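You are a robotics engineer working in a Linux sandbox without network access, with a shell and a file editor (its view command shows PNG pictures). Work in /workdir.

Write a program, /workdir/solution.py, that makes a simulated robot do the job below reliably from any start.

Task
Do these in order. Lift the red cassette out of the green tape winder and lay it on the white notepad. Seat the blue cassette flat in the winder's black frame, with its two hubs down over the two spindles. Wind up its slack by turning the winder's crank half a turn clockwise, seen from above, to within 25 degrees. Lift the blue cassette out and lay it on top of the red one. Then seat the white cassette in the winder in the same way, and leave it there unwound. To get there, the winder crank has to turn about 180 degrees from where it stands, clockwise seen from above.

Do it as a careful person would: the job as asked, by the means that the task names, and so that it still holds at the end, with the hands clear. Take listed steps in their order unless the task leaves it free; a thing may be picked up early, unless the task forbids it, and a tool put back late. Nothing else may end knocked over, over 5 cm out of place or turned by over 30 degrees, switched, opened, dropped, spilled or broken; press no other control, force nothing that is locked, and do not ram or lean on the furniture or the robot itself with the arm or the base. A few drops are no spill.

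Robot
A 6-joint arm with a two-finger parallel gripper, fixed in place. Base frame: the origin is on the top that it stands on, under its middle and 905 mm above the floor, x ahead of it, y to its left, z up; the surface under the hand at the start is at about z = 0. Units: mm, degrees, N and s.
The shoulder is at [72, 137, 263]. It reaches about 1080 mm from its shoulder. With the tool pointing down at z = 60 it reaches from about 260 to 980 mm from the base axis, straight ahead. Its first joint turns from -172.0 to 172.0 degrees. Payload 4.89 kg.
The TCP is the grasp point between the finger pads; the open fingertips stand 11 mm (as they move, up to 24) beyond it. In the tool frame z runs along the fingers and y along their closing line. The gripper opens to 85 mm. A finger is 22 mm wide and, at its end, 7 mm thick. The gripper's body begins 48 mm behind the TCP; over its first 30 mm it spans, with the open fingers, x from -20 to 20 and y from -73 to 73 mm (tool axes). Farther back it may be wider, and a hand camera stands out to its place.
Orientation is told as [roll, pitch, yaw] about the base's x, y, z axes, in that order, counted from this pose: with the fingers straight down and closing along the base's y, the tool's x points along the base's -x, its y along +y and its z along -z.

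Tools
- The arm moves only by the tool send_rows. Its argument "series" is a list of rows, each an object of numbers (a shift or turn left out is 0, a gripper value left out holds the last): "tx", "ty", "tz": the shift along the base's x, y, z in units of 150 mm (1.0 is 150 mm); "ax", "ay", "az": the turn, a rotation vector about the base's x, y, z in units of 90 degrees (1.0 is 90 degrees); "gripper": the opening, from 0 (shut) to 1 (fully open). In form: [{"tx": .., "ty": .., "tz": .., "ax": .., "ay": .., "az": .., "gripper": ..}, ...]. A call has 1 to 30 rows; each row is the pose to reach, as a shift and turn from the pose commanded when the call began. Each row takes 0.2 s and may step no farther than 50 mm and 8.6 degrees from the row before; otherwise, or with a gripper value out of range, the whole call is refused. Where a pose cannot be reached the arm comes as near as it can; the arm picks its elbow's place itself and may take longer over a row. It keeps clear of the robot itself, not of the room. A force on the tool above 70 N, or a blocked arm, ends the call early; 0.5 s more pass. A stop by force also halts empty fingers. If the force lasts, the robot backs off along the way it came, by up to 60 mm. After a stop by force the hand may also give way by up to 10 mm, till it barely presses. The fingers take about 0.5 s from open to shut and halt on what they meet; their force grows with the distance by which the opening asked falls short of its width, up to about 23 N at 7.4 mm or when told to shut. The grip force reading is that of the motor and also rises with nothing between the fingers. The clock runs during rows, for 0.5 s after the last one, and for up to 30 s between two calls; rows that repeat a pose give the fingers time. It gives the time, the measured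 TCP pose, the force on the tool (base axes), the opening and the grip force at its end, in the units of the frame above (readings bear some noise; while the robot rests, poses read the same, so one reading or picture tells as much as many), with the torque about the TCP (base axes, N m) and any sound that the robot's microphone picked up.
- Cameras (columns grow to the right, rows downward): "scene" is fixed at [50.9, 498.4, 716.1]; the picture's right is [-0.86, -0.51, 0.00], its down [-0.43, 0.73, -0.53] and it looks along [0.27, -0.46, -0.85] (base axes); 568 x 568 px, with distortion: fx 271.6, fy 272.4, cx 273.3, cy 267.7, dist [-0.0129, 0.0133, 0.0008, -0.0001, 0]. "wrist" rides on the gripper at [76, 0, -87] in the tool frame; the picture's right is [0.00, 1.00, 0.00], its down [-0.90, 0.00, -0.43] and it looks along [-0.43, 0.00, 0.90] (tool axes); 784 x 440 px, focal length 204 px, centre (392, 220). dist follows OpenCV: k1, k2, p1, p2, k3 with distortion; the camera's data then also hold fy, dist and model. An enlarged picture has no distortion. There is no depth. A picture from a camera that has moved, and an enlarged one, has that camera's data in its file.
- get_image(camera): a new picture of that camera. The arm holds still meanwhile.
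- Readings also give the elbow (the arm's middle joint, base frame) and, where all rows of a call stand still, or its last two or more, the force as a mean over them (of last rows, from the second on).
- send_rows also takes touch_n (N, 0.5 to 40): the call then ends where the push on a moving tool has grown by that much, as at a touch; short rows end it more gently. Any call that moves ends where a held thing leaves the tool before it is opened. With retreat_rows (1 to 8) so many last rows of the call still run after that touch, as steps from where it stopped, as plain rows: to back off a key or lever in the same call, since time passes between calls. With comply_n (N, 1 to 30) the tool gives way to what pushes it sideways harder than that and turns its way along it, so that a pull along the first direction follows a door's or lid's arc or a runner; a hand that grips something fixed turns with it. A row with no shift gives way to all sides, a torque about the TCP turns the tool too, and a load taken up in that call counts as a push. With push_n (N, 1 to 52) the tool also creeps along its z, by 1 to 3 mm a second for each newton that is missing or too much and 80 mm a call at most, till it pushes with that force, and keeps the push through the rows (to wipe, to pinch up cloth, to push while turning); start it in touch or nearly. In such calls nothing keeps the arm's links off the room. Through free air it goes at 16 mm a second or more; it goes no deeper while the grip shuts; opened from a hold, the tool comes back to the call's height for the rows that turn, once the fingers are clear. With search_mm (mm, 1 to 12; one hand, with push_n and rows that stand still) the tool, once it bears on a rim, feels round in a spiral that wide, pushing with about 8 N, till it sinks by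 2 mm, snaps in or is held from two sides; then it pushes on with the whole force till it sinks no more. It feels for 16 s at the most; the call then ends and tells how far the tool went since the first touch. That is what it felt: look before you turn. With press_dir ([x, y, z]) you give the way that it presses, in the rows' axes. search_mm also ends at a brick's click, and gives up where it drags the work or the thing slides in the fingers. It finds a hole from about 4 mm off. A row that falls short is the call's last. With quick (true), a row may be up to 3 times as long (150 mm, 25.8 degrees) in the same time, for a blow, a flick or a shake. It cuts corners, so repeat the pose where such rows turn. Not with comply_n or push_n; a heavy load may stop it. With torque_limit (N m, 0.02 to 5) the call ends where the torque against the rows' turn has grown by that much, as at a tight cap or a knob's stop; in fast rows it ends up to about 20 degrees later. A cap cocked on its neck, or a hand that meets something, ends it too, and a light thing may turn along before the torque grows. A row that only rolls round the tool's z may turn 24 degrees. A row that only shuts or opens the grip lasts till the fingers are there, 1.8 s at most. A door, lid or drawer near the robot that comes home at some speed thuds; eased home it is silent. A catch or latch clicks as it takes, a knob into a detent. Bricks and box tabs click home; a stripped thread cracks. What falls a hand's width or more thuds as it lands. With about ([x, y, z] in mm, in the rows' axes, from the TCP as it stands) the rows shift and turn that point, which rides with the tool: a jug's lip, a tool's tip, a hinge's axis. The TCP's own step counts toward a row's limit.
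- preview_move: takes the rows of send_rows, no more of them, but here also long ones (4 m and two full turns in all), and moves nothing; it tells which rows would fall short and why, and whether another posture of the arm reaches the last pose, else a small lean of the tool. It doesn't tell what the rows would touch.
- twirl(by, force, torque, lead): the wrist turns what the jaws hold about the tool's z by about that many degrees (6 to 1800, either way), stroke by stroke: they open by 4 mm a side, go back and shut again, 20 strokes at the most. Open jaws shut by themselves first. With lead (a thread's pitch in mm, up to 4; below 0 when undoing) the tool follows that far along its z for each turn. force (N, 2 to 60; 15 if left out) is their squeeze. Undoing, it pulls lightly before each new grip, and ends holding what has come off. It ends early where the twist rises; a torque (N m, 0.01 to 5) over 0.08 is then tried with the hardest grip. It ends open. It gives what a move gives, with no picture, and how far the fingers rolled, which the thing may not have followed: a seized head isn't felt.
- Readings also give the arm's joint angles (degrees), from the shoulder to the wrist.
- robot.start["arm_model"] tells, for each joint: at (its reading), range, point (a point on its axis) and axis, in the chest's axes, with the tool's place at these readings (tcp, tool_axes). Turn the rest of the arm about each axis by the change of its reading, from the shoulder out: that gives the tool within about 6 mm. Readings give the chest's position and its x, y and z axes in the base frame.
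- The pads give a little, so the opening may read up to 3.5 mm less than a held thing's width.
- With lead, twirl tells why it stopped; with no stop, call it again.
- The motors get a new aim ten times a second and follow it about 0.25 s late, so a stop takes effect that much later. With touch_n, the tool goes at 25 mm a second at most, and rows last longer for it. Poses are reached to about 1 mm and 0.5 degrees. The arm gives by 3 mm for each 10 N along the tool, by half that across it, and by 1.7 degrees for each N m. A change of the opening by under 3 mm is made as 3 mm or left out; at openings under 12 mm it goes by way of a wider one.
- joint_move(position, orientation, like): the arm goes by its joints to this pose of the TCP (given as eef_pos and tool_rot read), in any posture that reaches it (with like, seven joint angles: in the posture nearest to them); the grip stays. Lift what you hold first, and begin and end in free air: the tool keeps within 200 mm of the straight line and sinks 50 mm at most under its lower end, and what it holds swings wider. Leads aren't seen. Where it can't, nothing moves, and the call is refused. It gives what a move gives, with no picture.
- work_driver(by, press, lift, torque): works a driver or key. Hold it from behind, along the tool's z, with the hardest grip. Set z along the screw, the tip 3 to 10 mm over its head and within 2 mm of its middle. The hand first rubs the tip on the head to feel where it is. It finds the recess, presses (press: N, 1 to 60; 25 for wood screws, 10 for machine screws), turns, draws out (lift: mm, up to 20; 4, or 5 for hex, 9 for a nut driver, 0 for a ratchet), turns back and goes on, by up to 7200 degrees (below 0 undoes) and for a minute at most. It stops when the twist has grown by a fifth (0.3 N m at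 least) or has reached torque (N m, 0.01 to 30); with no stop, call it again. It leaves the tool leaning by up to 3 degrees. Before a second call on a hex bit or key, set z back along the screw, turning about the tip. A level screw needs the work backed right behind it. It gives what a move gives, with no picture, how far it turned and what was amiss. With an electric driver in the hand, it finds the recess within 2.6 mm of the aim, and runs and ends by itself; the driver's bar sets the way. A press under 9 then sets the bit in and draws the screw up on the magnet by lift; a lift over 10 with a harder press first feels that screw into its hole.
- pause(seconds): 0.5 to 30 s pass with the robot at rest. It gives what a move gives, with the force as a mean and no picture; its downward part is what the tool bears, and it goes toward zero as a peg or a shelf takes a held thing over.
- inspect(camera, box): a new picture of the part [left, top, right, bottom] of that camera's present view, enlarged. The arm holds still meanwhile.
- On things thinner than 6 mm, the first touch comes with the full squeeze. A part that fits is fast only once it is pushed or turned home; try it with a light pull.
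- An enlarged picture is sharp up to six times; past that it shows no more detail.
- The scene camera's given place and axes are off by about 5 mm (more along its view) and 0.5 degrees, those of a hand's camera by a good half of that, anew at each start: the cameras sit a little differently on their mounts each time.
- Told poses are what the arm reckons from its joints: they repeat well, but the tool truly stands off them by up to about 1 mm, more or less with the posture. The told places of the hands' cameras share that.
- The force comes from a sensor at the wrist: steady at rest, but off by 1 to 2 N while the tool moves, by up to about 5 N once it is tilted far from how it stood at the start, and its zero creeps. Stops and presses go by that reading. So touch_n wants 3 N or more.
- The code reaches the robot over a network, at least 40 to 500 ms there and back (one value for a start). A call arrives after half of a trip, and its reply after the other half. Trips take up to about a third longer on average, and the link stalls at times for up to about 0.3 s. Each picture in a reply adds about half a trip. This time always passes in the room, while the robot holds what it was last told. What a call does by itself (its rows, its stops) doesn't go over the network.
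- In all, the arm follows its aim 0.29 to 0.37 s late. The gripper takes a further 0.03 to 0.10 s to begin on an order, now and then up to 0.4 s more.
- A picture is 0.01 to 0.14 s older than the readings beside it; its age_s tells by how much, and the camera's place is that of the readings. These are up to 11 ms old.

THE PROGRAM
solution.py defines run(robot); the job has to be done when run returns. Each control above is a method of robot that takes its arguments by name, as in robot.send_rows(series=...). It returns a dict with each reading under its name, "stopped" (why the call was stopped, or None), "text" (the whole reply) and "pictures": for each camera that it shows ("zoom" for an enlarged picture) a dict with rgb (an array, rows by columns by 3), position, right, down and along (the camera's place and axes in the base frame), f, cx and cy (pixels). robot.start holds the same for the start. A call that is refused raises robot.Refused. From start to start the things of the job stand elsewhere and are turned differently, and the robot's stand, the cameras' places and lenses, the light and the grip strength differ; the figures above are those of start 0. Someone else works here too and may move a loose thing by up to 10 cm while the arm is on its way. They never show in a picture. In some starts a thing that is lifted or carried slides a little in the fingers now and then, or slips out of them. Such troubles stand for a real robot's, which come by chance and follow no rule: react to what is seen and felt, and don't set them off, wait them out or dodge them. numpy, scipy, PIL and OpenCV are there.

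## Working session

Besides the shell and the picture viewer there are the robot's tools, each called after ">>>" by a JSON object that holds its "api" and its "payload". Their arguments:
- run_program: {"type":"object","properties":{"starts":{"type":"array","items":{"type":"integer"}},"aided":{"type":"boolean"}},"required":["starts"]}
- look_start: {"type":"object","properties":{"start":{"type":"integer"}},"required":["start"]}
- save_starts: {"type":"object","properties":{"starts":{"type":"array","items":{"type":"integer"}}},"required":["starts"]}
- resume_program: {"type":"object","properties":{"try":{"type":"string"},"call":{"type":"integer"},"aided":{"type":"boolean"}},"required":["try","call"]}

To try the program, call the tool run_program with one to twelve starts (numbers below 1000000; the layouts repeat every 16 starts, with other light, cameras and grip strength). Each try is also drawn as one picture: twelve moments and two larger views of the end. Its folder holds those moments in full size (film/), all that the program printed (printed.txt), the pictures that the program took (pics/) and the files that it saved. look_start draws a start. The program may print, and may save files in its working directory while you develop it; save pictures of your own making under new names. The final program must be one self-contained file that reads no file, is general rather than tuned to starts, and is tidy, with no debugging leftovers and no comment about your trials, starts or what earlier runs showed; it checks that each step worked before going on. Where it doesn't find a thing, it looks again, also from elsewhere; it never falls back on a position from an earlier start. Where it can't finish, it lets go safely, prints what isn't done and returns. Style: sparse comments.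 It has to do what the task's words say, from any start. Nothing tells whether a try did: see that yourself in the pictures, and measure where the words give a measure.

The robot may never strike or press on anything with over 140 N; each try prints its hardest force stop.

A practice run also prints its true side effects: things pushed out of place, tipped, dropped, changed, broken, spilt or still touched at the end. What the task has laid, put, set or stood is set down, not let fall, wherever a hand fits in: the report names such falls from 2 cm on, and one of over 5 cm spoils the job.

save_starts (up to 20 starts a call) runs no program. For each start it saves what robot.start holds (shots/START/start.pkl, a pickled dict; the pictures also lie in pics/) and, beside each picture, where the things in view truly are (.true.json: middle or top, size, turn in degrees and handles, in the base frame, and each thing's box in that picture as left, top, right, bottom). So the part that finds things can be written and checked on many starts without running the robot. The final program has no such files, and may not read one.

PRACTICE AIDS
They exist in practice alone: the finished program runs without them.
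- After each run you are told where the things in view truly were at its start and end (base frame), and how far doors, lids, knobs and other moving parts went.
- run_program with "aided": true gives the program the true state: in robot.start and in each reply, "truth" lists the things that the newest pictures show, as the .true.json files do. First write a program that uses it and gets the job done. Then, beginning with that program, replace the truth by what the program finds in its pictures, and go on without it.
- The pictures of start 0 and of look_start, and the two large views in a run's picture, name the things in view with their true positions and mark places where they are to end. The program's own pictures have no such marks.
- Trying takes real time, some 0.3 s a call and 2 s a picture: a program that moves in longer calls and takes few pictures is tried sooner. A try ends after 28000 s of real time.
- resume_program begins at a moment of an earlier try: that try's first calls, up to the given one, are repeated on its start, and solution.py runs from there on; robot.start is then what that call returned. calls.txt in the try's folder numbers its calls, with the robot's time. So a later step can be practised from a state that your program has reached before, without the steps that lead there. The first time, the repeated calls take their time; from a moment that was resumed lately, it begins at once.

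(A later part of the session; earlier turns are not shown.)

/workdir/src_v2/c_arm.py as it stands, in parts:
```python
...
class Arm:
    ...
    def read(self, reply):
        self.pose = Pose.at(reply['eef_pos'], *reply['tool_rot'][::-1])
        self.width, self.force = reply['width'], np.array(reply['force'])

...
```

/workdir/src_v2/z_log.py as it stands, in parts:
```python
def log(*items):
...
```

>>> {"api": "run_program", "payload": {"starts": [1604,1605,1606,1607,1608,1609,1610,1611,1612,1613,1614,1615]}}

```text
start 1604: the program ran to its end; ended at 241 s after 124 calls; force stops 0; side effects: none; picture: runs/028_start1604/film.png
truly, at the start (base frame, mm): cassette middle [520.0, -200.0, 45.0], turned 180.0 degrees; notepad middle [244.0, 77.0, 8.0], turned 166.0 degrees; cassette middle [587.0, 111.0, 5.0], turned -8.0 degrees; winder tape well top [520.0, -200.0, 40.0], turned 180.0 degrees; winder crank middle [515.0, -110.0, 47.0], turned to 0.0 degrees (shut 0.0, open 360.0); cassette middle [723.0, 17.0, 5.0], turned -4.0 degrees
truly, at the end (base frame, mm): cassette middle [244.0, 77.0, 21.0], turned 176.0 degrees; notepad middle [244.0, 77.0, 8.0], turned 166.0 degrees; cassette middle [245.0, 77.0, 30.0], turned 176.0 degrees; winder tape well top [520.0, -200.0, 40.0], turned -180.0 degrees; winder crank middle [524.0, -110.0, 47.0], turned to 179.3 degrees (shut 0.0, open 360.0); cassette middle [521.0, -200.0, 45.0], turned -180.0 degrees; tape winder middle [520.0, -150.0, 24.0], turned -180.0 degrees; mixer mute switch middle [535.0, -391.0, 146.0], turned to -0.0 degrees (shut 0.0, open 48.0); mixer phones knob middle [538.0, -430.0, 182.0], turned to 67.5 degrees (shut 0.0, open 270.0); mixer echo knob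 middle [502.0, -430.0, 182.0], turned to 0.0 degrees (shut 0.0, open 270.0); mixer power switch middle [385.0, -380.0, 134.0], turned to -0.0 degrees (shut 0.0, open 48.0); mixer treble knob middle [466.0, -430.0, 182.0], turned to 135.0 degrees (shut 0.0, open 270.0); furry microphone cover middle [580.0, -349.0, 21.0]; mixer master knob middle [395.0, -427.0, 179.0], turned to 0.0 degrees (shut 0.0, open 270.0); red patch lead middle [694.0, -341.0, 2.0]; desk mixer middle [585.0, -470.0, 130.0], turned -180.0 degrees
truly, parts that move: winder crank turns from 0 (shut) to 360 (open) degrees: 0 at the start, -1 to 179.3 on the way, 179.3 at the end; mixer mute switch turns from 0 (shut) to 48 (open) degrees: -0 at the start, -0 to -0 on the way, -0 at the end; mixer power switch turns from 0 (shut) to 48 (open) degrees: -0 at the start, -0 to -0 on the way, -0 at the end; mixer echo knob turns from 0 (shut) to 270 (open) degrees: 0 at the start, 0 to 0 on the way, 0 at the end; mixer phones knob turns from 0 (shut) to 270 (open) degrees: 67.5 at the start, 67.5 to 67.5 on the way, 67.5 at the end; mixer bass knob turns from 0 (shut) to 270 (open) degrees: 135 at the start, 135 to 135 on the way, 135 at the end; mixer looper knob turns from 0 (shut) to 270 (open) degrees: 0 at the start, 0 to 0 on the way, 0 at the end; mixer master knob turns from 0 (shut) to 270 (open) degrees: 0 at the start, 0 to 0 on the way, 0 at the end
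All steps are done.

start 1605: the program ran to its end; ended at 282 s after 139 calls; force stops 0; side effects: none; picture: runs/028_start1605/film.png
truly, at the start (base frame, mm): cassette middle [226.0, -509.0, 45.0], turned 135.0 degrees; notepad middle [308.0, -180.0, 8.0], turned 167.0 degrees; cassette middle [455.0, -315.0, 5.0], turned -22.0 degrees; winder tape well top [226.0, -509.0, 40.0], turned 135.0 degrees; winder crank middle [287.0, -442.0, 47.0], turned to 0.0 degrees (shut 0.0, open 360.0); cassette middle [543.0, -417.0, 5.0], turned 67.0 degrees
truly, at the end (base frame, mm): cassette middle [308.0, -181.0, 21.0], turned 167.0 degrees; notepad middle [308.0, -180.0, 8.0], turned 167.0 degrees; cassette middle [308.0, -181.0, 30.0], turned 167.0 degrees; winder tape well top [226.0, -509.0, 40.0], turned 135.0 degrees; winder crank middle [293.0, -448.0, 47.0], turned to 178.3 degrees (shut 0.0, open 360.0); cassette middle [226.0, -509.0, 45.0], turned 135.0 degrees; tape winder middle [262.0, -474.0, 24.0], turned 135.0 degrees; mixer mute switch middle [102.0, -654.0, 146.0], turned to -0.0 degrees (shut 0.0, open 48.0); mixer echo knob middle [51.0, -659.0, 182.0], turned to 0.0 degrees (shut 0.0, open 270.0); mixer phones knob middle [77.0, -684.0, 182.0], turned to 67.5 degrees (shut 0.0, open 270.0); mixer power switch middle [3.0, -541.0, 134.0], turned to -0.0 degrees (shut 0.0, open 48.0); mixer treble knob middle [26.0, -633.0, 182.0], turned to 135.0 degrees (shut 0.0, open 270.0); mixer bass knob middle [102.0, -710.0, 182.0], turned to 135.0 degrees (shut 0.0, open 270.0); furry microphone cover middle [163.0, -657.0, 21.0]; mixer looper knob middle [128.0, -735.0, 182.0], turned to 0.0 degrees (shut 0.0, open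 270.0); mixer mic knob middle [153.0, -761.0, 182.0], turned to 0.0 degrees (shut 0.0, open 270.0)
truly, parts that move: winder crank turns from 0 (shut) to 360 (open) degrees: 0 at the start, -0.4 to 178.3 on the way, 178.3 at the end; mixer mute switch turns from 0 (shut) to 48 (open) degrees: -0 at the start, -0 to -0 on the way, -0 at the end; mixer power switch turns from 0 (shut) to 48 (open) degrees: -0 at the start, -0 to -0 on the way, -0 at the end; chair seat turns from 0 (shut) to 360 (open) degrees: -0 at the start, -0 to -0 on the way, -0 at the end; card reader copy button slides from 0 (shut) to 4 (open) mm: -0 at the start, -0 to -0 on the way, -0 at the end; mixer echo knob turns from 0 (shut) to 270 (open) degrees: 0 at the start, 0 to 0 on the way, 0 at the end; mixer phones knob turns from 0 (shut) to 270 (open) degrees: 67.5 at the start, 67.5 to 67.5 on the way, 67.5 at the end; mixer treble knob turns from 0 (shut) to 270 (open) degrees: 135 at the start, 135 to 135 on the way, 135 at the end
blue cassette: it slipped out of the fingers
All steps are done.

start 1606: the program ran to its end; ended at 261 s after 132 calls; force stops 0; side effects: none; picture: runs/028_start1606/film.png
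truly, at the start (base frame, mm): cassette middle [520.0, -200.0, 45.0], turned 180.0 degrees; notepad middle [208.0, 9.0, 8.0], turned -18.0 degrees; cassette middle [479.0, 27.0, 5.0], turned 117.0 degrees; winder tape well top [520.0, -200.0, 40.0], turned 180.0 degrees; winder crank middle [515.0, -110.0, 47.0], turned to 0.0 degrees (shut 0.0, open 360.0); cassette middle [720.0, 34.0, 5.0], turned -74.0 degrees
truly, at the end (base frame, mm): cassette middle [208.0, 8.0, 21.0], turned 172.0 degrees; notepad middle [208.0, 9.0, 8.0], turned -18.0 degrees; cassette middle [208.0, 7.0, 30.0], turned 172.0 degrees; winder tape well top [519.0, -200.0, 40.0], turned -180.0 degrees; winder crank middle [523.0, -110.0, 47.0], turned to 177.1 degrees (shut 0.0, open 360.0); cassette middle [520.0, -200.0, 45.0], turned -180.0 degrees; tape winder middle [519.0, -150.0, 24.0], turned -180.0 degrees; mixer mute switch middle [535.0, -391.0, 146.0], turned to -0.0 degrees (shut 0.0, open 48.0); mixer echo knob middle [502.0, -430.0, 182.0], turned to 0.0 degrees (shut 0.0, open 270.0); mixer phones knob middle [538.0, -430.0, 182.0], turned to 67.5 degrees (shut 0.0, open 270.0); mixer power switch middle [385.0, -380.0, 134.0], turned to -0.0 degrees (shut 0.0, open 48.0); mixer treble knob middle [466.0, -430.0, 182.0], turned to 135.0 degrees (shut 0.0, open 270.0); mixer bass knob middle [574.0, -430.0, 182.0], turned to 135.0 degrees (shut 0.0, open 270.0); furry microphone cover middle [580.0, -349.0, 21.0]; mixer looper knob middle [610.0, -430.0, 182.0], turned to 0.0 degrees (shut 0.0, open 270.0); mixer master knob middle [395.0, -427.0, 179.0], turned to 0.0 degrees (shut 0.0, open 270.0)
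truly, parts that move: winder crank turns from 0 (shut) to 360 (open) degrees: 0 at the start, -2.9 to 177.1 on the way, 177.1 at the end; mixer echo knob turns from 0 (shut) to 270 (open) degrees: 0 at the start, 0 to 0 on the way, 0 at the end; mixer bass knob turns from 0 (shut) to 270 (open) degrees: 135 at the start, 135 to 135 on the way, 135 at the end; mixer master knob turns from 0 (shut) to 270 (open) degrees: 0 at the start, 0 to 0 on the way, 0 at the end; mixer synth knob turns from 0 (shut) to 270 (open) degrees: 0 at the start, 0 to 0 on the way, 0 at the end; chair seat turns from 0 (shut) to 360 (open) degrees: -0 at the start, -0 to -0 on the way, -0 at the end; card reader copy button slides from 0 (shut) to 4 (open) mm: -0 at the start, -0 to -0 on the way, -0 at the end; mixer mute switch turns from 0 (shut) to 48 (open) degrees: -0 at the start, -0 to -0 on the way, -0 at the end
blue cassette: the fingers did not close on it
All steps are done.

start 1607: the program ran to its end; ended at 289 s after 123 calls; force stops 0; side effects: none; picture: runs/028_start1607/film.png
truly, at the start (base frame, mm): cassette middle [520.0, -200.0, 45.0], turned 180.0 degrees; notepad middle [313.0, 83.0, 8.0], turned -79.0 degrees; cassette middle [595.0, 44.0, 5.0], turned -69.0 degrees; winder tape well top [520.0, -200.0, 40.0], turned 180.0 degrees; winder crank middle [515.0, -110.0, 47.0], turned to 0.0 degrees (shut 0.0, open 360.0); cassette middle [742.0, 45.0, 5.0], turned -169.0 degrees; mixer power switch middle [385.0, -380.0, 134.0], turned to -0.0 degrees (shut 0.0, open 48.0); mixer master knob middle [395.0, -427.0, 179.0], turned to 0.0 degrees (shut 0.0, open 270.0); mixer treble knob middle [466.0, -430.0, 182.0], turned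 to 135.0 degrees (shut 0.0, open 270.0); mixer echo knob middle [502.0, -430.0, 182.0], turned to 0.0 degrees (shut 0.0, open 270.0); mixer phones knob middle [538.0, -430.0, 182.0], turned to 67.5 degrees (shut 0.0, open 270.0); tape winder middle [520.0, -150.0, 24.0], turned 180.0 degrees; furry microphone cover middle [580.0, -349.0, 21.0]; desk mixer middle [585.0, -470.0, 130.0], turned -180.0 degrees; wooden block middle [400.0, -470.0, 34.0], turned 180.0 degrees; computer keyboard middle [215.0, -200.0, 13.0], turned 180.0 degrees
truly, at the end (base frame, mm): cassette middle [313.0, 83.0, 21.0], turned -89.0 degrees; notepad middle [313.0, 83.0, 8.0], turned -79.0 degrees; cassette middle [314.0, 82.0, 30.0], turned -89.0 degrees; winder tape well top [519.0, -201.0, 40.0], turned -180.0 degrees; winder crank middle [523.0, -110.0, 47.0], turned to 177.5 degrees (shut 0.0, open 360.0); cassette middle [519.0, -200.0, 45.0], turned 180.0 degrees; tape winder middle [519.0, -151.0, 24.0], turned -180.0 degrees; mixer mute switch middle [535.0, -391.0, 146.0], turned to -0.0 degrees (shut 0.0, open 48.0); mixer echo knob middle [502.0, -430.0, 182.0], turned to 0.0 degrees (shut 0.0, open 270.0); mixer phones knob middle [538.0, -430.0, 182.0], turned to 67.5 degrees (shut 0.0, open 270.0); mixer bass knob middle [574.0, -430.0, 182.0], turned to 135.0 degrees (shut 0.0, open 270.0); furry microphone cover middle [580.0, -349.0, 21.0]; mixer looper knob middle [610.0, -430.0, 182.0], turned to 0.0 degrees (shut 0.0, open 270.0); mixer mic knob middle [646.0, -430.0, 182.0], turned to 0.0 degrees (shut 0.0, open 270.0); desk mixer middle [585.0, -470.0, 130.0], turned -180.0 degrees; red patch lead middle [694.0, -341.0, 2.0]
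truly, parts that move: winder crank turns from 0 (shut) to 360 (open) degrees: 0 at the start, -1.5 to 177.5 on the way, 177.5 at the end; mixer power switch turns from 0 (shut) to 48 (open) degrees: -0 at the start, -0 to -0 on the way, -0 at the end; mixer master knob turns from 0 (shut) to 270 (open) degrees: 0 at the start, 0 to 0 on the way, 0 at the end; mixer treble knob turns from 0 (shut) to 270 (open) degrees: 135 at the start, 135 to 135 on the way, 135 at the end; mixer echo knob turns from 0 (shut) to 270 (open) degrees: 0 at the start, 0 to 0 on the way, 0 at the end; mixer phones knob turns from 0 (shut) to 270 (open) degrees: 67.5 at the start, 67.5 to 67.5 on the way, 67.5 at the end; chair seat turns from 0 (shut) to 360 (open) degrees: -0 at the start, -0 to -0 on the way, -0 at the end; card reader copy button slides from 0 (shut) to 4 (open) mm: -0 at the start, -0 to -0 on the way, -0 at the end
All steps are done.

start 1608: the program ran to its end; ended at 261 s after 132 calls; force stops 0; side effects: none; picture: runs/028_start1608/film.png
truly, at the start (base frame, mm): cassette middle [520.0, -200.0, 45.0], turned 180.0 degrees; notepad middle [287.0, -17.0, 8.0], turned 43.0 degrees; cassette middle [646.0, 18.0, 5.0], turned -108.0 degrees; winder tape well top [520.0, -200.0, 40.0], turned 180.0 degrees; winder crank middle [515.0, -110.0, 47.0], turned to 0.0 degrees (shut 0.0, open 360.0); cassette middle [750.0, 31.0, 5.0], turned -106.0 degrees; mixer phones knob middle [538.0, -430.0, 182.0], turned to 67.5 degrees (shut 0.0, open 270.0); mixer bass knob middle [574.0, -430.0, 182.0], turned to 135.0 degrees (shut 0.0, open 270.0); mixer echo knob middle [502.0, -430.0, 182.0], turned to 0.0 degrees (shut 0.0, open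 270.0); mixer looper knob middle [610.0, -430.0, 182.0], turned to 0.0 degrees (shut 0.0, open 270.0); mixer mute switch middle [535.0, -391.0, 146.0], turned to -0.0 degrees (shut 0.0, open 48.0); mixer treble knob middle [466.0, -430.0, 182.0], turned to 135.0 degrees (shut 0.0, open 270.0); mixer mic knob middle [646.0, -430.0, 182.0], turned to 0.0 degrees (shut 0.0, open 270.0); mixer master knob middle [395.0, -427.0, 179.0], turned to 0.0 degrees (shut 0.0, open 270.0); mixer power switch middle [385.0, -380.0, 134.0], turned to -0.0 degrees (shut 0.0, open 48.0); desk mixer middle [585.0, -470.0, 130.0], turned -180.0 degrees
truly, at the end (base frame, mm): cassette middle [288.0, -17.0, 21.0], turned -137.0 degrees; notepad middle [287.0, -17.0, 8.0], turned 43.0 degrees; cassette middle [288.0, -17.0, 30.0], turned -137.0 degrees; winder tape well top [520.0, -200.0, 40.0], turned -180.0 degrees; winder crank middle [523.0, -110.0, 47.0], turned to 177.5 degrees (shut 0.0, open 360.0); cassette middle [520.0, -200.0, 45.0], turned -180.0 degrees; tape winder middle [519.0, -150.0, 24.0], turned -180.0 degrees; mixer mute switch middle [535.0, -391.0, 146.0], turned to -0.0 degrees (shut 0.0, open 48.0); mixer phones knob middle [538.0, -430.0, 182.0], turned to 67.5 degrees (shut 0.0, open 270.0); mixer bass knob middle [574.0, -430.0, 182.0], turned to 135.0 degrees (shut 0.0, open 270.0); furry microphone cover middle [580.0, -349.0, 21.0]; mixer looper knob middle [610.0, -430.0, 182.0], turned to 0.0 degrees (shut 0.0, open 270.0); mixer master knob middle [395.0, -427.0, 179.0], turned to 0.0 degrees (shut 0.0, open 270.0); mixer mic knob middle [646.0, -430.0, 182.0], turned to 0.0 degrees (shut 0.0, open 270.0); red patch lead middle [694.0, -341.0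, 2.0]; desk mixer middle [585.0, -470.0, 130.0], turned -180.0 degrees
truly, parts that move: winder crank turns from 0 (shut) to 360 (open) degrees: 0 at the start, -1 to 177.5 on the way, 177.5 at the end; mixer phones knob turns from 0 (shut) to 270 (open) degrees: 67.5 at the start, 67.5 to 67.5 on the way, 67.5 at the end; mixer bass knob turns from 0 (shut) to 270 (open) degrees: 135 at the start, 135 to 135 on the way, 135 at the end; mixer echo knob turns from 0 (shut) to 270 (open) degrees: 0 at the start, 0 to 0 on the way, 0 at the end; mixer looper knob turns from 0 (shut) to 270 (open) degrees: 0 at the start, 0 to 0 on the way, 0 at the end; mixer mute switch turns from 0 (shut) to 48 (open) degrees: -0 at the start, -0 to -0 on the way, -0 at the end; mixer treble knob turns from 0 (shut) to 270 (open) degrees: 135 at the start, 135 to 135 on the way, 135 at the end; mixer mic knob turns from 0 (shut) to 270 (open) degrees: 0 at the start, 0 to 0 on the way, 0 at the end
blue cassette: the fingers did not close on it
All steps are done.

start 1609: the program ran to its end; ended at 310 s after 161 calls; force stops 0; side effects: none; picture: runs/028_start1609/film.png
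truly, at the start (base frame, mm): cassette middle [520.0, -200.0, 45.0], turned 180.0 degrees; notepad middle [289.0, 15.0, 8.0], turned 69.0 degrees; cassette middle [565.0, 29.0, 5.0], turned 54.0 degrees; winder tape well top [520.0, -200.0, 40.0], turned 180.0 degrees; winder crank middle [515.0, -110.0, 47.0], turned to 0.0 degrees (shut 0.0, open 360.0); cassette middle [683.0, 6.0, 5.0], turned 84.0 degrees
truly, at the end (base frame, mm): cassette middle [290.0, 13.0, 21.0], turned -131.0 degrees; notepad middle [289.0, 15.0, 8.0], turned 69.0 degrees; cassette middle [290.0, 12.0, 30.0], turned -131.0 degrees; winder tape well top [520.0, -200.0, 40.0], turned -180.0 degrees; winder crank middle [524.0, -110.0, 47.0], turned to 177.5 degrees (shut 0.0, open 360.0); cassette middle [520.0, -200.0, 45.0], turned 180.0 degrees; tape winder middle [520.0, -150.0, 24.0], turned -180.0 degrees; mixer mute switch middle [535.0, -391.0, 146.0], turned to -0.0 degrees (shut 0.0, open 48.0); mixer phones knob middle [538.0, -430.0, 182.0], turned to 67.5 degrees (shut 0.0, open 270.0); mixer echo knob middle [502.0, -430.0, 182.0], turned to 0.0 degrees (shut 0.0, open 270.0); mixer power switch middle [385.0, -380.0, 134.0], turned to -0.0 degrees (shut 0.0, open 48.0); mixer bass knob middle [574.0, -430.0, 182.0], turned to 135.0 degrees (shut 0.0, open 270.0); mixer treble knob middle [466.0, -430.0, 182.0], turned to 135.0 degrees (shut 0.0, open 270.0); furry microphone cover middle [580.0, -349.0, 21.0]; mixer looper knob middle [610.0, -430.0, 182.0], turned to 0.0 degrees (shut 0.0, open 270.0); mixer master knob middle [395.0, -427.0, 179.0], turned to 0.0 degrees (shut 0.0, open 270.0)
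truly, parts that move: winder crank turns from 0 (shut) to 360 (open) degrees: 0 at the start, -0.4 to 177.5 on the way, 177.5 at the end; mixer mute switch turns from 0 (shut) to 48 (open) degrees: -0 at the start, -0 to -0 on the way, -0 at the end; mixer phones knob turns from 0 (shut) to 270 (open) degrees: 67.5 at the start, 67.5 to 67.5 on the way, 67.5 at the end; mixer echo knob turns from 0 (shut) to 270 (open) degrees: 0 at the start, 0 to 0 on the way, 0 at the end; mixer treble knob turns from 0 (shut) to 270 (open) degrees: 135 at the start, 135 to 135 on the way, 135 at the end; mixer master knob turns from 0 (shut) to 270 (open) degrees: 0 at the start, 0 to 0 on the way, 0 at the end; mixer mic knob turns from 0 (shut) to 270 (open) degrees: 0 at the start, 0 to 0 on the way, 0 at the end; mixer modular knob turns from 0 (shut) to 270 (open) degrees: 0 at the start, 0 to 0 on the way, 0 at the end
red cassette: it slipped out of the fingers
blue cassette: it slipped out of the fingers
blue cassette: it slipped out of the fingers
All steps are done.

start 1610: the program ran to its end; ended at 247 s after 123 calls; force stops 0; side effects: none; picture: runs/028_start1610/film.png
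truly, at the start (base frame, mm): cassette middle [226.0, -509.0, 45.0], turned 135.0 degrees; notepad middle [216.0, -243.0, 8.0], turned -58.0 degrees; cassette middle [427.0, -280.0, 5.0], turned -108.0 degrees; winder tape well top [226.0, -509.0, 40.0], turned 135.0 degrees; winder crank middle [287.0, -442.0, 47.0], turned to 0.0 degrees (shut 0.0, open 360.0); cassette middle [384.0, -544.0, 5.0], turned 32.0 degrees; tape winder middle [262.0, -474.0, 24.0], turned 135.0 degrees; mixer mute switch middle [102.0, -654.0, 146.0], turned to -0.0 degrees (shut 0.0, open 48.0); mixer power switch middle [3.0, -541.0, 134.0], turned to -0.0 degrees (shut 0.0, open 48.0); mixer echo knob middle [51.0, -659.0, 182.0], turned to 0.0 degrees (shut 0.0, open 270.0); mixer treble knob middle [26.0, -633.0, 182.0], turned to 135.0 degrees (shut 0.0, open 270.0); mixer phones knob middle [77.0, -684.0, 182.0], turned to 67.5 degrees (shut 0.0, open 270.0); mixer bass knob middle [102.0, -710.0, 182.0], turned to 135.0 degrees (shut 0.0, open 270.0); mixer master knob middle [-23.0, -581.0, 179.0], turned to 0.0 degrees (shut 0.0, open 270.0); mixer looper knob middle [128.0, -735.0, 182.0], turned to 0.0 degrees (shut 0.0, open 270.0); furry microphone cover middle [163.0, -657.0, 21.0]
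truly, at the end (base frame, mm): cassette middle [216.0, -243.0, 21.0], turned 121.0 degrees; notepad middle [216.0, -243.0, 8.0], turned -58.0 degrees; cassette middle [218.0, -243.0, 30.0], turned 122.0 degrees; winder tape well top [226.0, -509.0, 40.0], turned 135.0 degrees; winder crank middle [293.0, -449.0, 47.0], turned to 179.7 degrees (shut 0.0, open 360.0); cassette middle [226.0, -510.0, 45.0], turned 135.0 degrees; tape winder middle [262.0, -474.0, 24.0], turned 135.0 degrees; mixer mute switch middle [102.0, -654.0, 146.0], turned to -0.0 degrees (shut 0.0, open 48.0); mixer phones knob middle [77.0, -684.0, 182.0], turned to 67.5 degrees (shut 0.0, open 270.0); mixer echo knob middle [51.0, -659.0, 182.0], turned to 0.0 degrees (shut 0.0, open 270.0); mixer power switch middle [3.0, -541.0, 134.0], turned to -0.0 degrees (shut 0.0, open 48.0); mixer bass knob middle [102.0, -710.0, 182.0], turned to 135.0 degrees (shut 0.0, open 270.0); mixer treble knob middle [26.0, -633.0, 182.0], turned to 135.0 degrees (shut 0.0, open 270.0); furry microphone cover middle [163.0, -657.0, 21.0]; mixer looper knob middle [128.0, -735.0, 182.0], turned to 0.0 degrees (shut 0.0, open 270.0); mixer master knob middle [-23.0, -581.0, 179.0], turned to 0.0 degrees (shut 0.0, open 270.0)
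truly, parts that move: winder crank turns from 0 (shut) to 360 (open) degrees: 0 at the start, -2.2 to 179.7 on the way, 179.7 at the end; mixer mute switch turns from 0 (shut) to 48 (open) degrees: -0 at the start, -0 to -0 on the way, -0 at the end; mixer power switch turns from 0 (shut) to 48 (open) degrees: -0 at the start, -0 to -0 on the way, -0 at the end; mixer echo knob turns from 0 (shut) to 270 (open) degrees: 0 at the start, 0 to 0 on the way, 0 at the end; mixer treble knob turns from 0 (shut) to 270 (open) degrees: 135 at the start, 135 to 135 on the way, 135 at the end; mixer phones knob turns from 0 (shut) to 270 (open) degrees: 67.5 at the start, 67.5 to 67.5 on the way, 67.5 at the end; mixer bass knob turns from 0 (shut) to 270 (open) degrees: 135 at the start, 135 to 135 on the way, 135 at the end; mixer master knob turns from 0 (shut) to 270 (open) degrees: 0 at the start, 0 to 0 on the way, 0 at the end
All steps are done.

start 1611: the program ran to its end; ended at 258 s after 123 calls; force stops 0; side effects: none; picture: runs/028_start1611/film.png
truly, at the start (base frame, mm): cassette middle [520.0, -200.0, 45.0], turned 180.0 degrees; notepad middle [268.0, 88.0, 8.0], turned -3.0 degrees; cassette middle [656.0, -110.0, 5.0], turned -91.0 degrees; winder tape well top [520.0, -200.0, 40.0], turned 180.0 degrees; winder crank middle [515.0, -110.0, 47.0], turned to 0.0 degrees (shut 0.0, open 360.0); cassette middle [604.0, 56.0, 5.0], turned -36.0 degrees; mixer power switch middle [385.0, -380.0, 134.0], turned to -0.0 degrees (shut 0.0, open 48.0); mixer master knob middle [395.0, -427.0, 179.0], turned to 0.0 degrees (shut 0.0, open 270.0); mixer treble knob middle [466.0, -430.0, 182.0], turned to 135.0 degrees (shut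 0.0, open 270.0); mixer echo knob middle [502.0, -430.0, 182.0], turned to 0.0 degrees (shut 0.0, open 270.0); mixer mute switch middle [535.0, -391.0, 146.0], turned to -0.0 degrees (shut 0.0, open 48.0); tape winder middle [520.0, -150.0, 24.0], turned 180.0 degrees; mixer phones knob middle [538.0, -430.0, 182.0], turned to 67.5 degrees (shut 0.0, open 270.0); mixer bass knob middle [574.0, -430.0, 182.0], turned to 135.0 degrees (shut 0.0, open 270.0); mixer looper knob middle [610.0, -430.0, 182.0], turned to 0.0 degrees (shut 0.0, open 270.0); computer keyboard middle [215.0, -200.0, 13.0], turned 180.0 degrees
truly, at the end (base frame, mm): cassette middle [268.0, 88.0, 21.0], turned 177.0 degrees; notepad middle [268.0, 88.0, 8.0], turned -3.0 degrees; cassette middle [268.0, 89.0, 30.0], turned 177.0 degrees; winder tape well top [520.0, -200.0, 40.0], turned 180.0 degrees; winder crank middle [524.0, -110.0, 47.0], turned to 179.6 degrees (shut 0.0, open 360.0); cassette middle [520.0, -200.0, 45.0], turned 180.0 degrees; tape winder middle [520.0, -150.0, 24.0], turned 180.0 degrees; mixer mute switch middle [535.0, -391.0, 146.0], turned to -0.0 degrees (shut 0.0, open 48.0); mixer echo knob middle [502.0, -430.0, 182.0], turned to 0.0 degrees (shut 0.0, open 270.0); mixer phones knob middle [538.0, -430.0, 182.0], turned to 67.5 degrees (shut 0.0, open 270.0); mixer treble knob middle [466.0, -430.0, 182.0], turned to 135.0 degrees (shut 0.0, open 270.0); mixer bass knob middle [574.0, -430.0, 182.0], turned to 135.0 degrees (shut 0.0, open 270.0); furry microphone cover middle [580.0, -350.0, 21.0]; mixer looper knob middle [610.0, -430.0, 182.0], turned to 0.0 degrees (shut 0.0, open 270.0); mixer master knob middle [395.0, -427.0, 179.0], turned to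 0.0 degrees (shut 0.0, open 270.0); mixer mic knob middle [646.0, -430.0, 182.0], turned to 0.0 degrees (shut 0.0, open 270.0)
truly, parts that move: winder crank turns from 0 (shut) to 360 (open) degrees: 0 at the start, -1.2 to 179.6 on the way, 179.6 at the end; mixer power switch turns from 0 (shut) to 48 (open) degrees: -0 at the start, -0 to -0 on the way, -0 at the end; mixer master knob turns from 0 (shut) to 270 (open) degrees: 0 at the start, 0 to 0 on the way, 0 at the end; mixer treble knob turns from 0 (shut) to 270 (open) degrees: 135 at the start, 135 to 135 on the way, 135 at the end; mixer echo knob turns from 0 (shut) to 270 (open) degrees: 0 at the start, 0 to 0 on the way, 0 at the end; mixer mute switch turns from 0 (shut) to 48 (open) degrees: -0 at the start, -0 to -0 on the way, -0 at the end; mixer phones knob turns from 0 (shut) to 270 (open) degrees: 67.5 at the start, 67.5 to 67.5 on the way, 67.5 at the end; mixer bass knob turns from 0 (shut) to 270 (open) degrees: 135 at the start, 135 to 135 on the way, 135 at the end
All steps are done.

start 1612: the program ran to its end; ended at 243 s after 124 calls; force stops 0; side effects: none; picture: runs/028_start1612/film.png
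truly, at the start (base frame, mm): cassette middle [520.0, -200.0, 45.0], turned 180.0 degrees; notepad middle [280.0, 30.0, 8.0], turned -112.0 degrees; cassette middle [541.0, 16.0, 5.0], turned 108.0 degrees; winder tape well top [520.0, -200.0, 40.0], turned 180.0 degrees; winder crank middle [515.0, -110.0, 47.0], turned to 0.0 degrees (shut 0.0, open 360.0); cassette middle [647.0, -104.0, 5.0], turned 87.0 degrees; tape winder middle [520.0, -150.0, 24.0], turned 180.0 degrees; desk lantern middle [897.0, -200.0, 167.0], turned 172.0 degrees
truly, at the end (base frame, mm): cassette middle [280.0, 30.0, 21.0], turned -122.0 degrees; notepad middle [280.0, 30.0, 8.0], turned -112.0 degrees; cassette middle [280.0, 30.0, 30.0], turned -122.0 degrees; winder tape well top [520.0, -200.0, 40.0], turned 180.0 degrees; winder crank middle [524.0, -110.0, 47.0], turned to 179.6 degrees (shut 0.0, open 360.0); cassette middle [520.0, -200.0, 45.0], turned 180.0 degrees; tape winder middle [520.0, -150.0, 24.0], turned 180.0 degrees; mixer mute switch middle [535.0, -391.0, 146.0], turned to -0.0 degrees (shut 0.0, open 48.0); mixer echo knob middle [502.0, -430.0, 182.0], turned to 0.0 degrees (shut 0.0, open 270.0); mixer phones knob middle [538.0, -430.0, 182.0], turned to 67.5 degrees (shut 0.0, open 270.0); mixer power switch middle [385.0, -380.0, 134.0], turned to -0.0 degrees (shut 0.0, open 48.0); mixer treble knob middle [466.0, -430.0, 182.0], turned to 135.0 degrees (shut 0.0, open 270.0); mixer bass knob middle [574.0, -430.0, 182.0], turned to 135.0 degrees (shut 0.0, open 270.0); furry microphone cover middle [580.0, -350.0, 21.0]; mixer looper knob middle [610.0, -430.0, 182.0], turned to 0.0 degrees (shut 0.0, open 270.0); mixer master knob middle [395.0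, -427.0, 179.0], turned to 0.0 degrees (shut 0.0, open 270.0)
truly, parts that move: winder crank turns from 0 (shut) to 360 (open) degrees: 0 at the start, -1.2 to 179.6 on the way, 179.6 at the end; mixer drums knob turns from 0 (shut) to 270 (open) degrees: 0 at the start, 0 to 0 on the way, 0 at the end; mixer synth knob turns from 0 (shut) to 270 (open) degrees: 0 at the start, 0 to 0 on the way, 0 at the end; mixer laptop knob turns from 0 (shut) to 270 (open) degrees: 0 at the start, 0 to 0 on the way, 0 at the end; chair seat turns from 0 (shut) to 360 (open) degrees: -0 at the start, -0 to -0 on the way, -0 at the end; card reader copy button slides from 0 (shut) to 4 (open) mm: -0 at the start, -0 to -0 on the way, -0 at the end; mixer mute switch turns from 0 (shut) to 48 (open) degrees: -0 at the start, -0 to -0 on the way, -0 at the end; mixer echo knob turns from 0 (shut) to 270 (open) degrees: 0 at the start, 0 to 0 on the way, 0 at the end
All steps are done.

start 1613: the program ran to its end; ended at 272 s after 134 calls; force stops 0; side effects: none; picture: runs/028_start1613/film.png
truly, at the start (base frame, mm): cassette middle [226.0, -509.0, 45.0], turned 135.0 degrees; notepad middle [278.0, -202.0, 8.0], turned -64.0 degrees; cassette middle [426.0, -323.0, 5.0], turned -50.0 degrees; winder tape well top [226.0, -509.0, 40.0], turned 135.0 degrees; winder crank middle [287.0, -442.0, 47.0], turned to 0.0 degrees (shut 0.0, open 360.0); cassette middle [534.0, -435.0, 5.0], turned -22.0 degrees; tape winder middle [262.0, -474.0, 24.0], turned 135.0 degrees
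truly, at the end (base frame, mm): cassette middle [278.0, -202.0, 21.0], turned 116.0 degrees; notepad middle [278.0, -202.0, 8.0], turned -64.0 degrees; cassette middle [278.0, -202.0, 30.0], turned 116.0 degrees; winder tape well top [226.0, -509.0, 40.0], turned 135.0 degrees; winder crank middle [293.0, -448.0, 47.0], turned to 179.9 degrees (shut 0.0, open 360.0); cassette middle [227.0, -509.0, 45.0], turned 135.0 degrees; tape winder middle [262.0, -474.0, 24.0], turned 135.0 degrees; mixer mute switch middle [102.0, -654.0, 146.0], turned to -0.0 degrees (shut 0.0, open 48.0); mixer echo knob middle [51.0, -659.0, 182.0], turned to 0.0 degrees (shut 0.0, open 270.0); mixer phones knob middle [77.0, -684.0, 182.0], turned to 67.5 degrees (shut 0.0, open 270.0); mixer treble knob middle [26.0, -633.0, 182.0], turned to 135.0 degrees (shut 0.0, open 270.0); mixer bass knob middle [102.0, -710.0, 182.0], turned to 135.0 degrees (shut 0.0, open 270.0); furry microphone cover middle [163.0, -657.0, 21.0]; mixer looper knob middle [128.0, -735.0, 182.0], turned to 0.0 degrees (shut 0.0, open 270.0); mixer master knob middle [-23.0, -581.0, 179.0], turned to 0.0 degrees (shut 0.0, open 270.0); desk mixer middle [81.0, -746.0, 130.0], turned 135.0 degrees
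truly, parts that move: winder crank turns from 0 (shut) to 360 (open) degrees: 0 at the start, -0.1 to 179.9 on the way, 179.9 at the end; mixer echo knob turns from 0 (shut) to 270 (open) degrees: 0 at the start, 0 to 0 on the way, 0 at the end; mixer phones knob turns from 0 (shut) to 270 (open) degrees: 67.5 at the start, 67.5 to 67.5 on the way, 67.5 at the end; mixer treble knob turns from 0 (shut) to 270 (open) degrees: 135 at the start, 135 to 135 on the way, 135 at the end; mixer master knob turns from 0 (shut) to 270 (open) degrees: 0 at the start, 0 to 0 on the way, 0 at the end; chair seat turns from 0 (shut) to 360 (open) degrees: -0 at the start, -0 to -0 on the way, -0 at the end; mixer mute switch turns from 0 (shut) to 48 (open) degrees: -0 at the start, -0 to -0 on the way, -0 at the end; mixer bass knob turns from 0 (shut) to 270 (open) degrees: 135 at the start, 135 to 135 on the way, 135 at the end
white cassette: the fingers did not close on it
All steps are done.

start 1614: the program ran to its end; ended at 288 s after 150 calls; force stops 0; side effects: none; picture: runs/028_start1614/film.png
truly, at the start (base frame, mm): cassette middle [520.0, -200.0, 45.0], turned 180.0 degrees; notepad middle [278.0, 67.0, 8.0], turned 81.0 degrees; cassette middle [420.0, 94.0, 5.0], turned -104.0 degrees; winder tape well top [520.0, -200.0, 40.0], turned 180.0 degrees; winder crank middle [515.0, -110.0, 47.0], turned to 0.0 degrees (shut 0.0, open 360.0); cassette middle [867.0, 48.0, 5.0], turned -41.0 degrees; mixer master knob middle [395.0, -427.0, 179.0], turned to 0.0 degrees (shut 0.0, open 270.0); mixer power switch middle [385.0, -380.0, 134.0], turned to -0.0 degrees (shut 0.0, open 48.0); monitor screen middle [190.0, -464.0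, 436.0], turned to -0.0 degrees (shut 0.0, open 15.0); mixer echo knob middle [502.0, -430.0, 182.0], turned to 0.0 degrees (shut 0.0, open 270.0); mixer phones knob middle [538.0, -430.0, 182.0], turned to 67.5 degrees (shut 0.0, open 270.0); mixer mute switch middle [535.0, -391.0, 146.0], turned to -0.0 degrees (shut 0.0, open 48.0); mixer bass knob middle [574.0, -430.0, 182.0], turned to 135.0 degrees (shut 0.0, open 270.0); card reader middle [180.0, -380.0, 20.0], turned -180.0 degrees; computer keyboard middle [215.0, -200.0, 13.0], turned 180.0 degrees; wooden block middle [400.0, -470.0, 34.0], turned 180.0 degrees
truly, at the end (base frame, mm): cassette middle [278.0, 67.0, 21.0], turned -108.0 degrees; notepad middle [278.0, 67.0, 8.0], turned 81.0 degrees; cassette middle [279.0, 66.0, 30.0], turned -108.0 degrees; winder tape well top [520.0, -200.0, 40.0], turned 180.0 degrees; winder crank middle [524.0, -110.0, 47.0], turned to 177.5 degrees (shut 0.0, open 360.0); cassette middle [520.0, -200.0, 45.0], turned 180.0 degrees; tape winder middle [520.0, -150.0, 24.0], turned 180.0 degrees; mixer mute switch middle [535.0, -391.0, 146.0], turned to -0.0 degrees (shut 0.0, open 48.0); mixer echo knob middle [502.0, -430.0, 182.0], turned to 0.0 degrees (shut 0.0, open 270.0); mixer phones knob middle [538.0, -430.0, 182.0], turned to 67.5 degrees (shut 0.0, open 270.0); mixer power switch middle [385.0, -380.0, 134.0], turned to -0.0 degrees (shut 0.0, open 48.0); mixer treble knob middle [466.0, -430.0, 182.0], turned to 135.0 degrees (shut 0.0, open 270.0); mixer bass knob middle [574.0, -430.0, 182.0], turned to 135.0 degrees (shut 0.0, open 270.0); furry microphone cover middle [580.0, -349.0, 21.0]; mixer looper knob middle [610.0, -430.0, 182.0],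 turned to 0.0 degrees (shut 0.0, open 270.0); mixer master knob middle [395.0, -427.0, 179.0], turned to 0.0 degrees (shut 0.0, open 270.0)
truly, parts that move: winder crank turns from 0 (shut) to 360 (open) degrees: 0 at the start, -1.7 to 177.5 on the way, 177.5 at the end; mixer master knob turns from 0 (shut) to 270 (open) degrees: 0 at the start, 0 to 0 on the way, 0 at the end; mixer power switch turns from 0 (shut) to 48 (open) degrees: -0 at the start, -0 to -0 on the way, -0 at the end; monitor screen turns from 0 (shut) to 15 (open) degrees: -0 at the start, -0 to -0 on the way, -0 at the end; mixer echo knob turns from 0 (shut) to 270 (open) degrees: 0 at the start, 0 to 0 on the way, 0 at the end; mixer phones knob turns from 0 (shut) to 270 (open) degrees: 67.5 at the start, 67.5 to 67.5 on the way, 67.5 at the end; mixer mute switch turns from 0 (shut) to 48 (open) degrees: -0 at the start, -0 to -0 on the way, -0 at the end; mixer bass knob turns from 0 (shut) to 270 (open) degrees: 135 at the start, 135 to 135 on the way, 135 at the end
blue cassette: there was no room for the fingers
blue cassette: it does not lie as it should
All steps are done.

start 1615: the program ran to its end; ended at 258 s after 125 calls; force stops 0; side effects: none; picture: runs/028_start1615/film.png
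truly, at the start (base frame, mm): cassette middle [520.0, -200.0, 45.0], turned 180.0 degrees; notepad middle [236.0, -41.0, 8.0], turned 100.0 degrees; cassette middle [549.0, 113.0, 5.0], turned -87.0 degrees; winder tape well top [520.0, -200.0, 40.0], turned 180.0 degrees; winder crank middle [515.0, -110.0, 47.0], turned to 0.0 degrees (shut 0.0, open 360.0); cassette middle [756.0, 75.0, 5.0], turned -44.0 degrees; mixer echo knob middle [502.0, -430.0, 182.0], turned to 0.0 degrees (shut 0.0, open 270.0); mixer phones knob middle [538.0, -430.0, 182.0], turned to 67.5 degrees (shut 0.0, open 270.0); mixer treble knob middle [466.0, -430.0, 182.0], turned to 135.0 degrees (shut 0.0, open 270.0); mixer mute switch middle [535.0, -391.0, 146.0], turned to -0.0 degrees (shut 0.0, open 48.0); mixer bass knob middle [574.0, -430.0, 182.0], turned to 135.0 degrees (shut 0.0, open 270.0); mixer looper knob middle [610.0, -430.0, 182.0], turned to 0.0 degrees (shut 0.0, open 270.0); mixer master knob middle [395.0, -427.0, 179.0], turned to 0.0 degrees (shut 0.0, open 270.0); mixer power switch middle [385.0, -380.0, 134.0], turned to -0.0 degrees (shut 0.0, open 48.0); desk mixer middle [585.0, -470.0, 130.0], turned -180.0 degrees; mixer drums knob middle [718.0, -430.0, 182.0], turned to 0.0 degrees (shut 0.0, open 270.0)
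truly, at the end (base frame, mm): cassette middle [236.0, -41.0, 21.0], turned 121.0 degrees; notepad middle [236.0, -41.0, 8.0], turned 100.0 degrees; cassette middle [235.0, -40.0, 30.0], turned 120.0 degrees; winder tape well top [520.0, -200.0, 40.0], turned -180.0 degrees; winder crank middle [524.0, -110.0, 47.0], turned to 178.1 degrees (shut 0.0, open 360.0); cassette middle [520.0, -200.0, 45.0], turned -180.0 degrees; tape winder middle [520.0, -150.0, 24.0], turned -180.0 degrees; mixer mute switch middle [535.0, -391.0, 146.0], turned to -0.0 degrees (shut 0.0, open 48.0); mixer echo knob middle [502.0, -430.0, 182.0], turned to 0.0 degrees (shut 0.0, open 270.0); mixer phones knob middle [538.0, -430.0, 182.0], turned to 67.5 degrees (shut 0.0, open 270.0); mixer power switch middle [385.0, -380.0, 134.0], turned to -0.0 degrees (shut 0.0, open 48.0); mixer treble knob middle [466.0, -430.0, 182.0], turned to 135.0 degrees (shut 0.0, open 270.0); mixer bass knob middle [574.0, -430.0, 182.0], turned to 135.0 degrees (shut 0.0, open 270.0); furry microphone cover middle [580.0, -349.0, 21.0]; mixer looper knob middle [610.0, -430.0, 182.0], turned to 0.0 degrees (shut 0.0, open 270.0); mixer master knob middle [395.0, -427.0, 179.0], turned to 0.0 degrees (shut 0.0, open 270.0)
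truly, parts that move: winder crank turns from 0 (shut) to 360 (open) degrees: 0 at the start, -0.4 to 178.1 on the way, 178.1 at the end; mixer echo knob turns from 0 (shut) to 270 (open) degrees: 0 at the start, 0 to 0 on the way, 0 at the end; mixer phones knob turns from 0 (shut) to 270 (open) degrees: 67.5 at the start, 67.5 to 67.5 on the way, 67.5 at the end; mixer treble knob turns from 0 (shut) to 270 (open) degrees: 135 at the start, 135 to 135 on the way, 135 at the end; mixer mute switch turns from 0 (shut) to 48 (open) degrees: -0 at the start, -0 to -0 on the way, -0 at the end; mixer bass knob turns from 0 (shut) to 270 (open) degrees: 135 at the start, 135 to 135 on the way, 135 at the end; mixer looper knob turns from 0 (shut) to 270 (open) degrees: 0 at the start, 0 to 0 on the way, 0 at the end; mixer master knob turns from 0 (shut) to 270 (open) degrees: 0 at the start, 0 to 0 on the way, 0 at the end
All steps are done.
```

```bash
cd /workdir/runs; for s in 1606 1608 1613; do echo == $s; grep -B5 -A6 SETBACK 028_start$s/log.txt | cut -c1-120; done; echo == 1614; grep -B7 -A7 SETBACK 028_start1614/log.txt | cut -c1-130
```

```text
== 1606
sight blue 1.88 [479.2 27.2 10.1][117.6 0.0 0.0]
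grip [0.0 0.0 14.9][180.0 15.0 0.0] -44.42
rows 2 [479.1 27.0 117.7][-62.2 14.8 0.1] [0.0 -0.4 0.7] 72.00  100.20
rows 20 [478.9 27.1 25.0][-62.7 14.8 0.0] [0.8 -0.3 0.6] 72.00  105.00
squeeze 54.80 [0.6 -0.3 0.3] 0.00 None
SETBACK the fingers did not close on it
open 63.80 64.00 [0.5 -0.4 0.5]
rows 9 [479.0 27.0 98.1][-62.7 14.8 0.0] [0.1 -0.5 -0.1] 64.00  111.60
grip [-20.0 0.0 14.9][180.0 15.0 0.0] -24.57
rows 3 [489.2 9.2 118.4][-62.4 15.2 0.0] [0.7 0.2 0.1] 72.00  113.00
sight blue 1.86 [530.2 89.0 10.1][119.9 0.0 0.0]
grip [0.0 0.0 14.9][180.0 15.0 0.0] -44.18
== 1608
sight blue 1.88 [645.3 18.7 9.5][-107.7 0.0 0.0]
grip [0.0 0.0 14.9][180.0 15.0 0.0] -44.12
rows 2 [645.2 18.3 117.8][72.6 15.0 0.3] [0.1 0.3 0.8] 73.00  102.20
rows 20 [645.5 18.6 24.2][72.5 14.8 -0.2] [1.0 -0.2 0.8] 73.00  107.00
squeeze 54.70 [0.8 -0.8 0.2] 0.10 None
SETBACK the fingers did not close on it
open 63.70 63.50 [0.9 -0.9 0.5]
rows 9 [645.5 19.0 97.2][72.0 15.1 -0.3] [1.2 -0.4 0.0] 63.50  113.20
grip [-20.0 0.0 14.9][180.0 15.0 0.0] -24.25
rows 3 [651.2 38.0 117.4][72.5 14.7 -0.3] [1.3 -1.3 0.5] 71.40  114.50
sight blue 1.69 [660.6 86.2 9.5][-107.5 0.0 0.0]
grip [0.0 0.0 14.9][180.0 15.0 0.0] -43.46
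== 1613
sight white 1.73 [534.1 -434.5 10.0][-22.4 0.0 0.0]
grip [0.0 0.0 14.9][0.0 -15.0 0.0] -40.23
rows 2 [534.1 -434.9 118.4][-22.2 -14.9 0.0] [-0.2 0.6 -0.4] 71.50  216.20
rows 20 [534.4 -434.9 24.4][-22.2 -14.9 0.0] [0.4 -1.0 -0.1] 71.50  221.00
squeeze 55.20 [0.2 -0.7 0.3] 0.00 None
SETBACK the fingers did not close on it
open 64.20 64.00 [0.1 -0.5 0.1]
rows 9 [534.1 -434.7 97.6][-22.2 -14.9 0.0] [0.3 0.0 -0.4] 64.00  227.50
grip [-20.0 0.0 14.9][0.0 15.0 0.0] -21.45
rows 8 [516.2 -426.4 117.9][-22.6 14.6 -0.2] [-1.4 -0.4 -0.1] 72.00  229.90
sight white 1.73 [474.6 -423.2 10.0][-23.1 0.0 0.0]
grip [0.0 0.0 14.9][0.0 15.0 0.0] -43.11
== 1614
winder s0.72 v1.00 [519.6 -201.8 39.6][-180.0 0.1 -0.5] [-0.0 1.7 -0.1][-0.2 0.1 -0.5]
knob 182.00
grip [0.0 0.0 16.6][180.0 25.0 0.0] -30.98
rows 30 [515.5 -191.7 120.8][-16.8 22.5 0.3] [1.1 0.7 1.4] 72.00  167.70
rows 8 [520.9 -200.4 117.4][-0.1 25.1 -0.4] [0.4 0.6 1.9] 72.00  169.90
sight blue 1.66 [519.9 -200.0 49.7][-179.9 -0.8 5.1]
grip None inf
SETBACK there was no room for the fingers
open 81.00 80.80 [0.6 0.2 2.1]
rows 2 [520.7 -200.1 127.1][-0.1 25.1 -0.4] [1.7 -0.1 2.0] 80.80  172.90
grip None inf
rows 8 [525.2 -202.6 130.1][-20.6 -0.0 0.3] [1.4 0.4 0.3] 72.00  175.20
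sight blue 1.64 [519.8 -199.9 49.7][-179.9 0.0 0.0]
grip [0.0 0.0 16.6][180.0 25.0 0.0] -30.98
rows 8 [520.2 -200.4 130.1][-0.3 25.0 -0.0] [1.3 0.2 1.4] 72.00  177.80
--
rows 9 [278.3 66.3 52.9][72.1 25.0 0.0] [0.5 -0.2 0.8] 62.80 stopped in row 9: the force on the tool changed by as much as was ask
held 1 s0.99 v0.99 [278.1 65.9 35.6][-107.9 0.0 1.3] [6.9 0.1 -15.9][180.0 25.0 1.3]
resting [0.2 -0.1 -0.1][0.1 0.0 0.0]
open 72.00 71.60 [0.4 -0.7 1.9]
rows 9 [277.9 66.3 110.5][72.1 25.1 0.0] [-0.3 -0.4 1.2] 71.60  211.80
sight blue 1.85 [278.0 66.0 35.1][-107.9 -0.1 4.2]
lies blue [0.1 -0.3 -0.5][0.1 -0.1 4.2]
SETBACK it does not lie as it should
open 80.60 80.80 [-0.2 -0.3 1.1]
rows 2 [278.2 66.3 120.4][72.1 25.1 0.0] [1.5 -0.4 1.1] 80.80  214.70
grip [0.0 0.0 15.6][180.0 25.0 0.0] -18.41
rows 3 [277.1 66.4 118.2][70.1 25.1 -4.6] [0.4 -0.2 1.8] 71.60  216.00
sight blue 1.86 [277.9 66.1 35.1][-107.9 -0.1 4.4]
grip [0.0 0.0 15.8][180.0 30.0 0.0] -13.79
rows 2 [276.4 65.8 118.7][69.4 29.9 -5.0] [0.7 -0.5 1.2] 71.60  217.40
```

```bash
cd /workdir; cat > stats.py <<'E'
import sys,glob,re,numpy as np
for d in sorted(glob.glob('runs/%s_*'%sys.argv[1])):
    L=open(d+'/log.txt').read().splitlines()
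    g=lambda p:[float(m.group(1)) for l in L if (m:=re.match(p,l))]
    out=[d[-9:]]
    for n in ('red','blue','white','notepad'):
        v=g(r'sight %s ([\d.]+)'%n); out.append(n[0]+':'+' '.join('%d'%round(100*x) for x in sorted(v) if 0.9<x<1.66))
    out.append('held %.2f'%min(g(r'held \d+ s([\d.]+)'))); out.append('wind %.2f'%min(g(r'winder s([\d.]+)')))
    out.append('rest %.1f'%max(g(r'resting \[\S+ \S+ (\S+?)\]')))
    out.append('cal %.1f'%max(abs(float(x)) for l in L if l.startswith('calib') for x in l.split('[')[2][:-1].split()))
    out.append('knob '+' '.join('%d'%x for x in g(r'knob (\S+)')))
    print(' | '.join(out))
E
python3 stats.py 028
```

```text
start1604 | r:162 164 | b:145 | w:157 | n: | held 0.94 | wind 0.76 | rest 1.9 | cal 0.2 | knob 0 1 180
start1605 | r:163 | b:146 161 | w:121 139 148 | n:118 121 | held 0.94 | wind 0.80 | rest 2.2 | cal 0.2 | knob 1 1 181
start1606 | r:163 | b: | w:159 | n: | held 0.97 | wind 0.80 | rest 1.1 | cal 0.1 | knob 2 3 183
start1607 | r:165 | b:156 | w:156 | n: | held 0.95 | wind 0.69 | rest 2.0 | cal 0.2 | knob 2 1 182
start1608 | r:164 | b:152 | w:142 | n: | held 0.99 | wind 0.77 | rest 1.6 | cal 0.1 | knob 2 2 183
start1609 | r: | b:156 159 | w:156 | n: | held 0.92 | wind 0.80 | rest 2.1 | cal 0.1 | knob 2 1 183
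start1610 | r:164 165 | b:150 | w:129 164 | n: | held 0.97 | wind 0.69 | rest 1.9 | cal 0.1 | knob 0 1 179
start1611 | r:162 163 | b:126 | w: | n: | held 0.96 | wind 0.75 | rest 1.8 | cal 0.2 | knob 0 1 180
start1612 | r:164 | b:161 | w:126 163 | n: | held 0.97 | wind 0.71 | rest 2.2 | cal 0.2 | knob 0 1 180
start1613 | r:165 | b:149 | w:143 143 | n:114 116 | held 0.94 | wind 0.92 | rest 1.9 | cal 0.2 | knob 0 1 180
start1614 | r:162 163 | b:137 154 164 | w:128 | n: | held 0.96 | wind 0.72 | rest 1.8 | cal 0.2 | knob 2 2 182
start1615 | r:163 | b:149 165 | w:153 | n: | held 0.98 | wind 0.82 | rest 1.3 | cal 0.2 | knob 1 1 181
```

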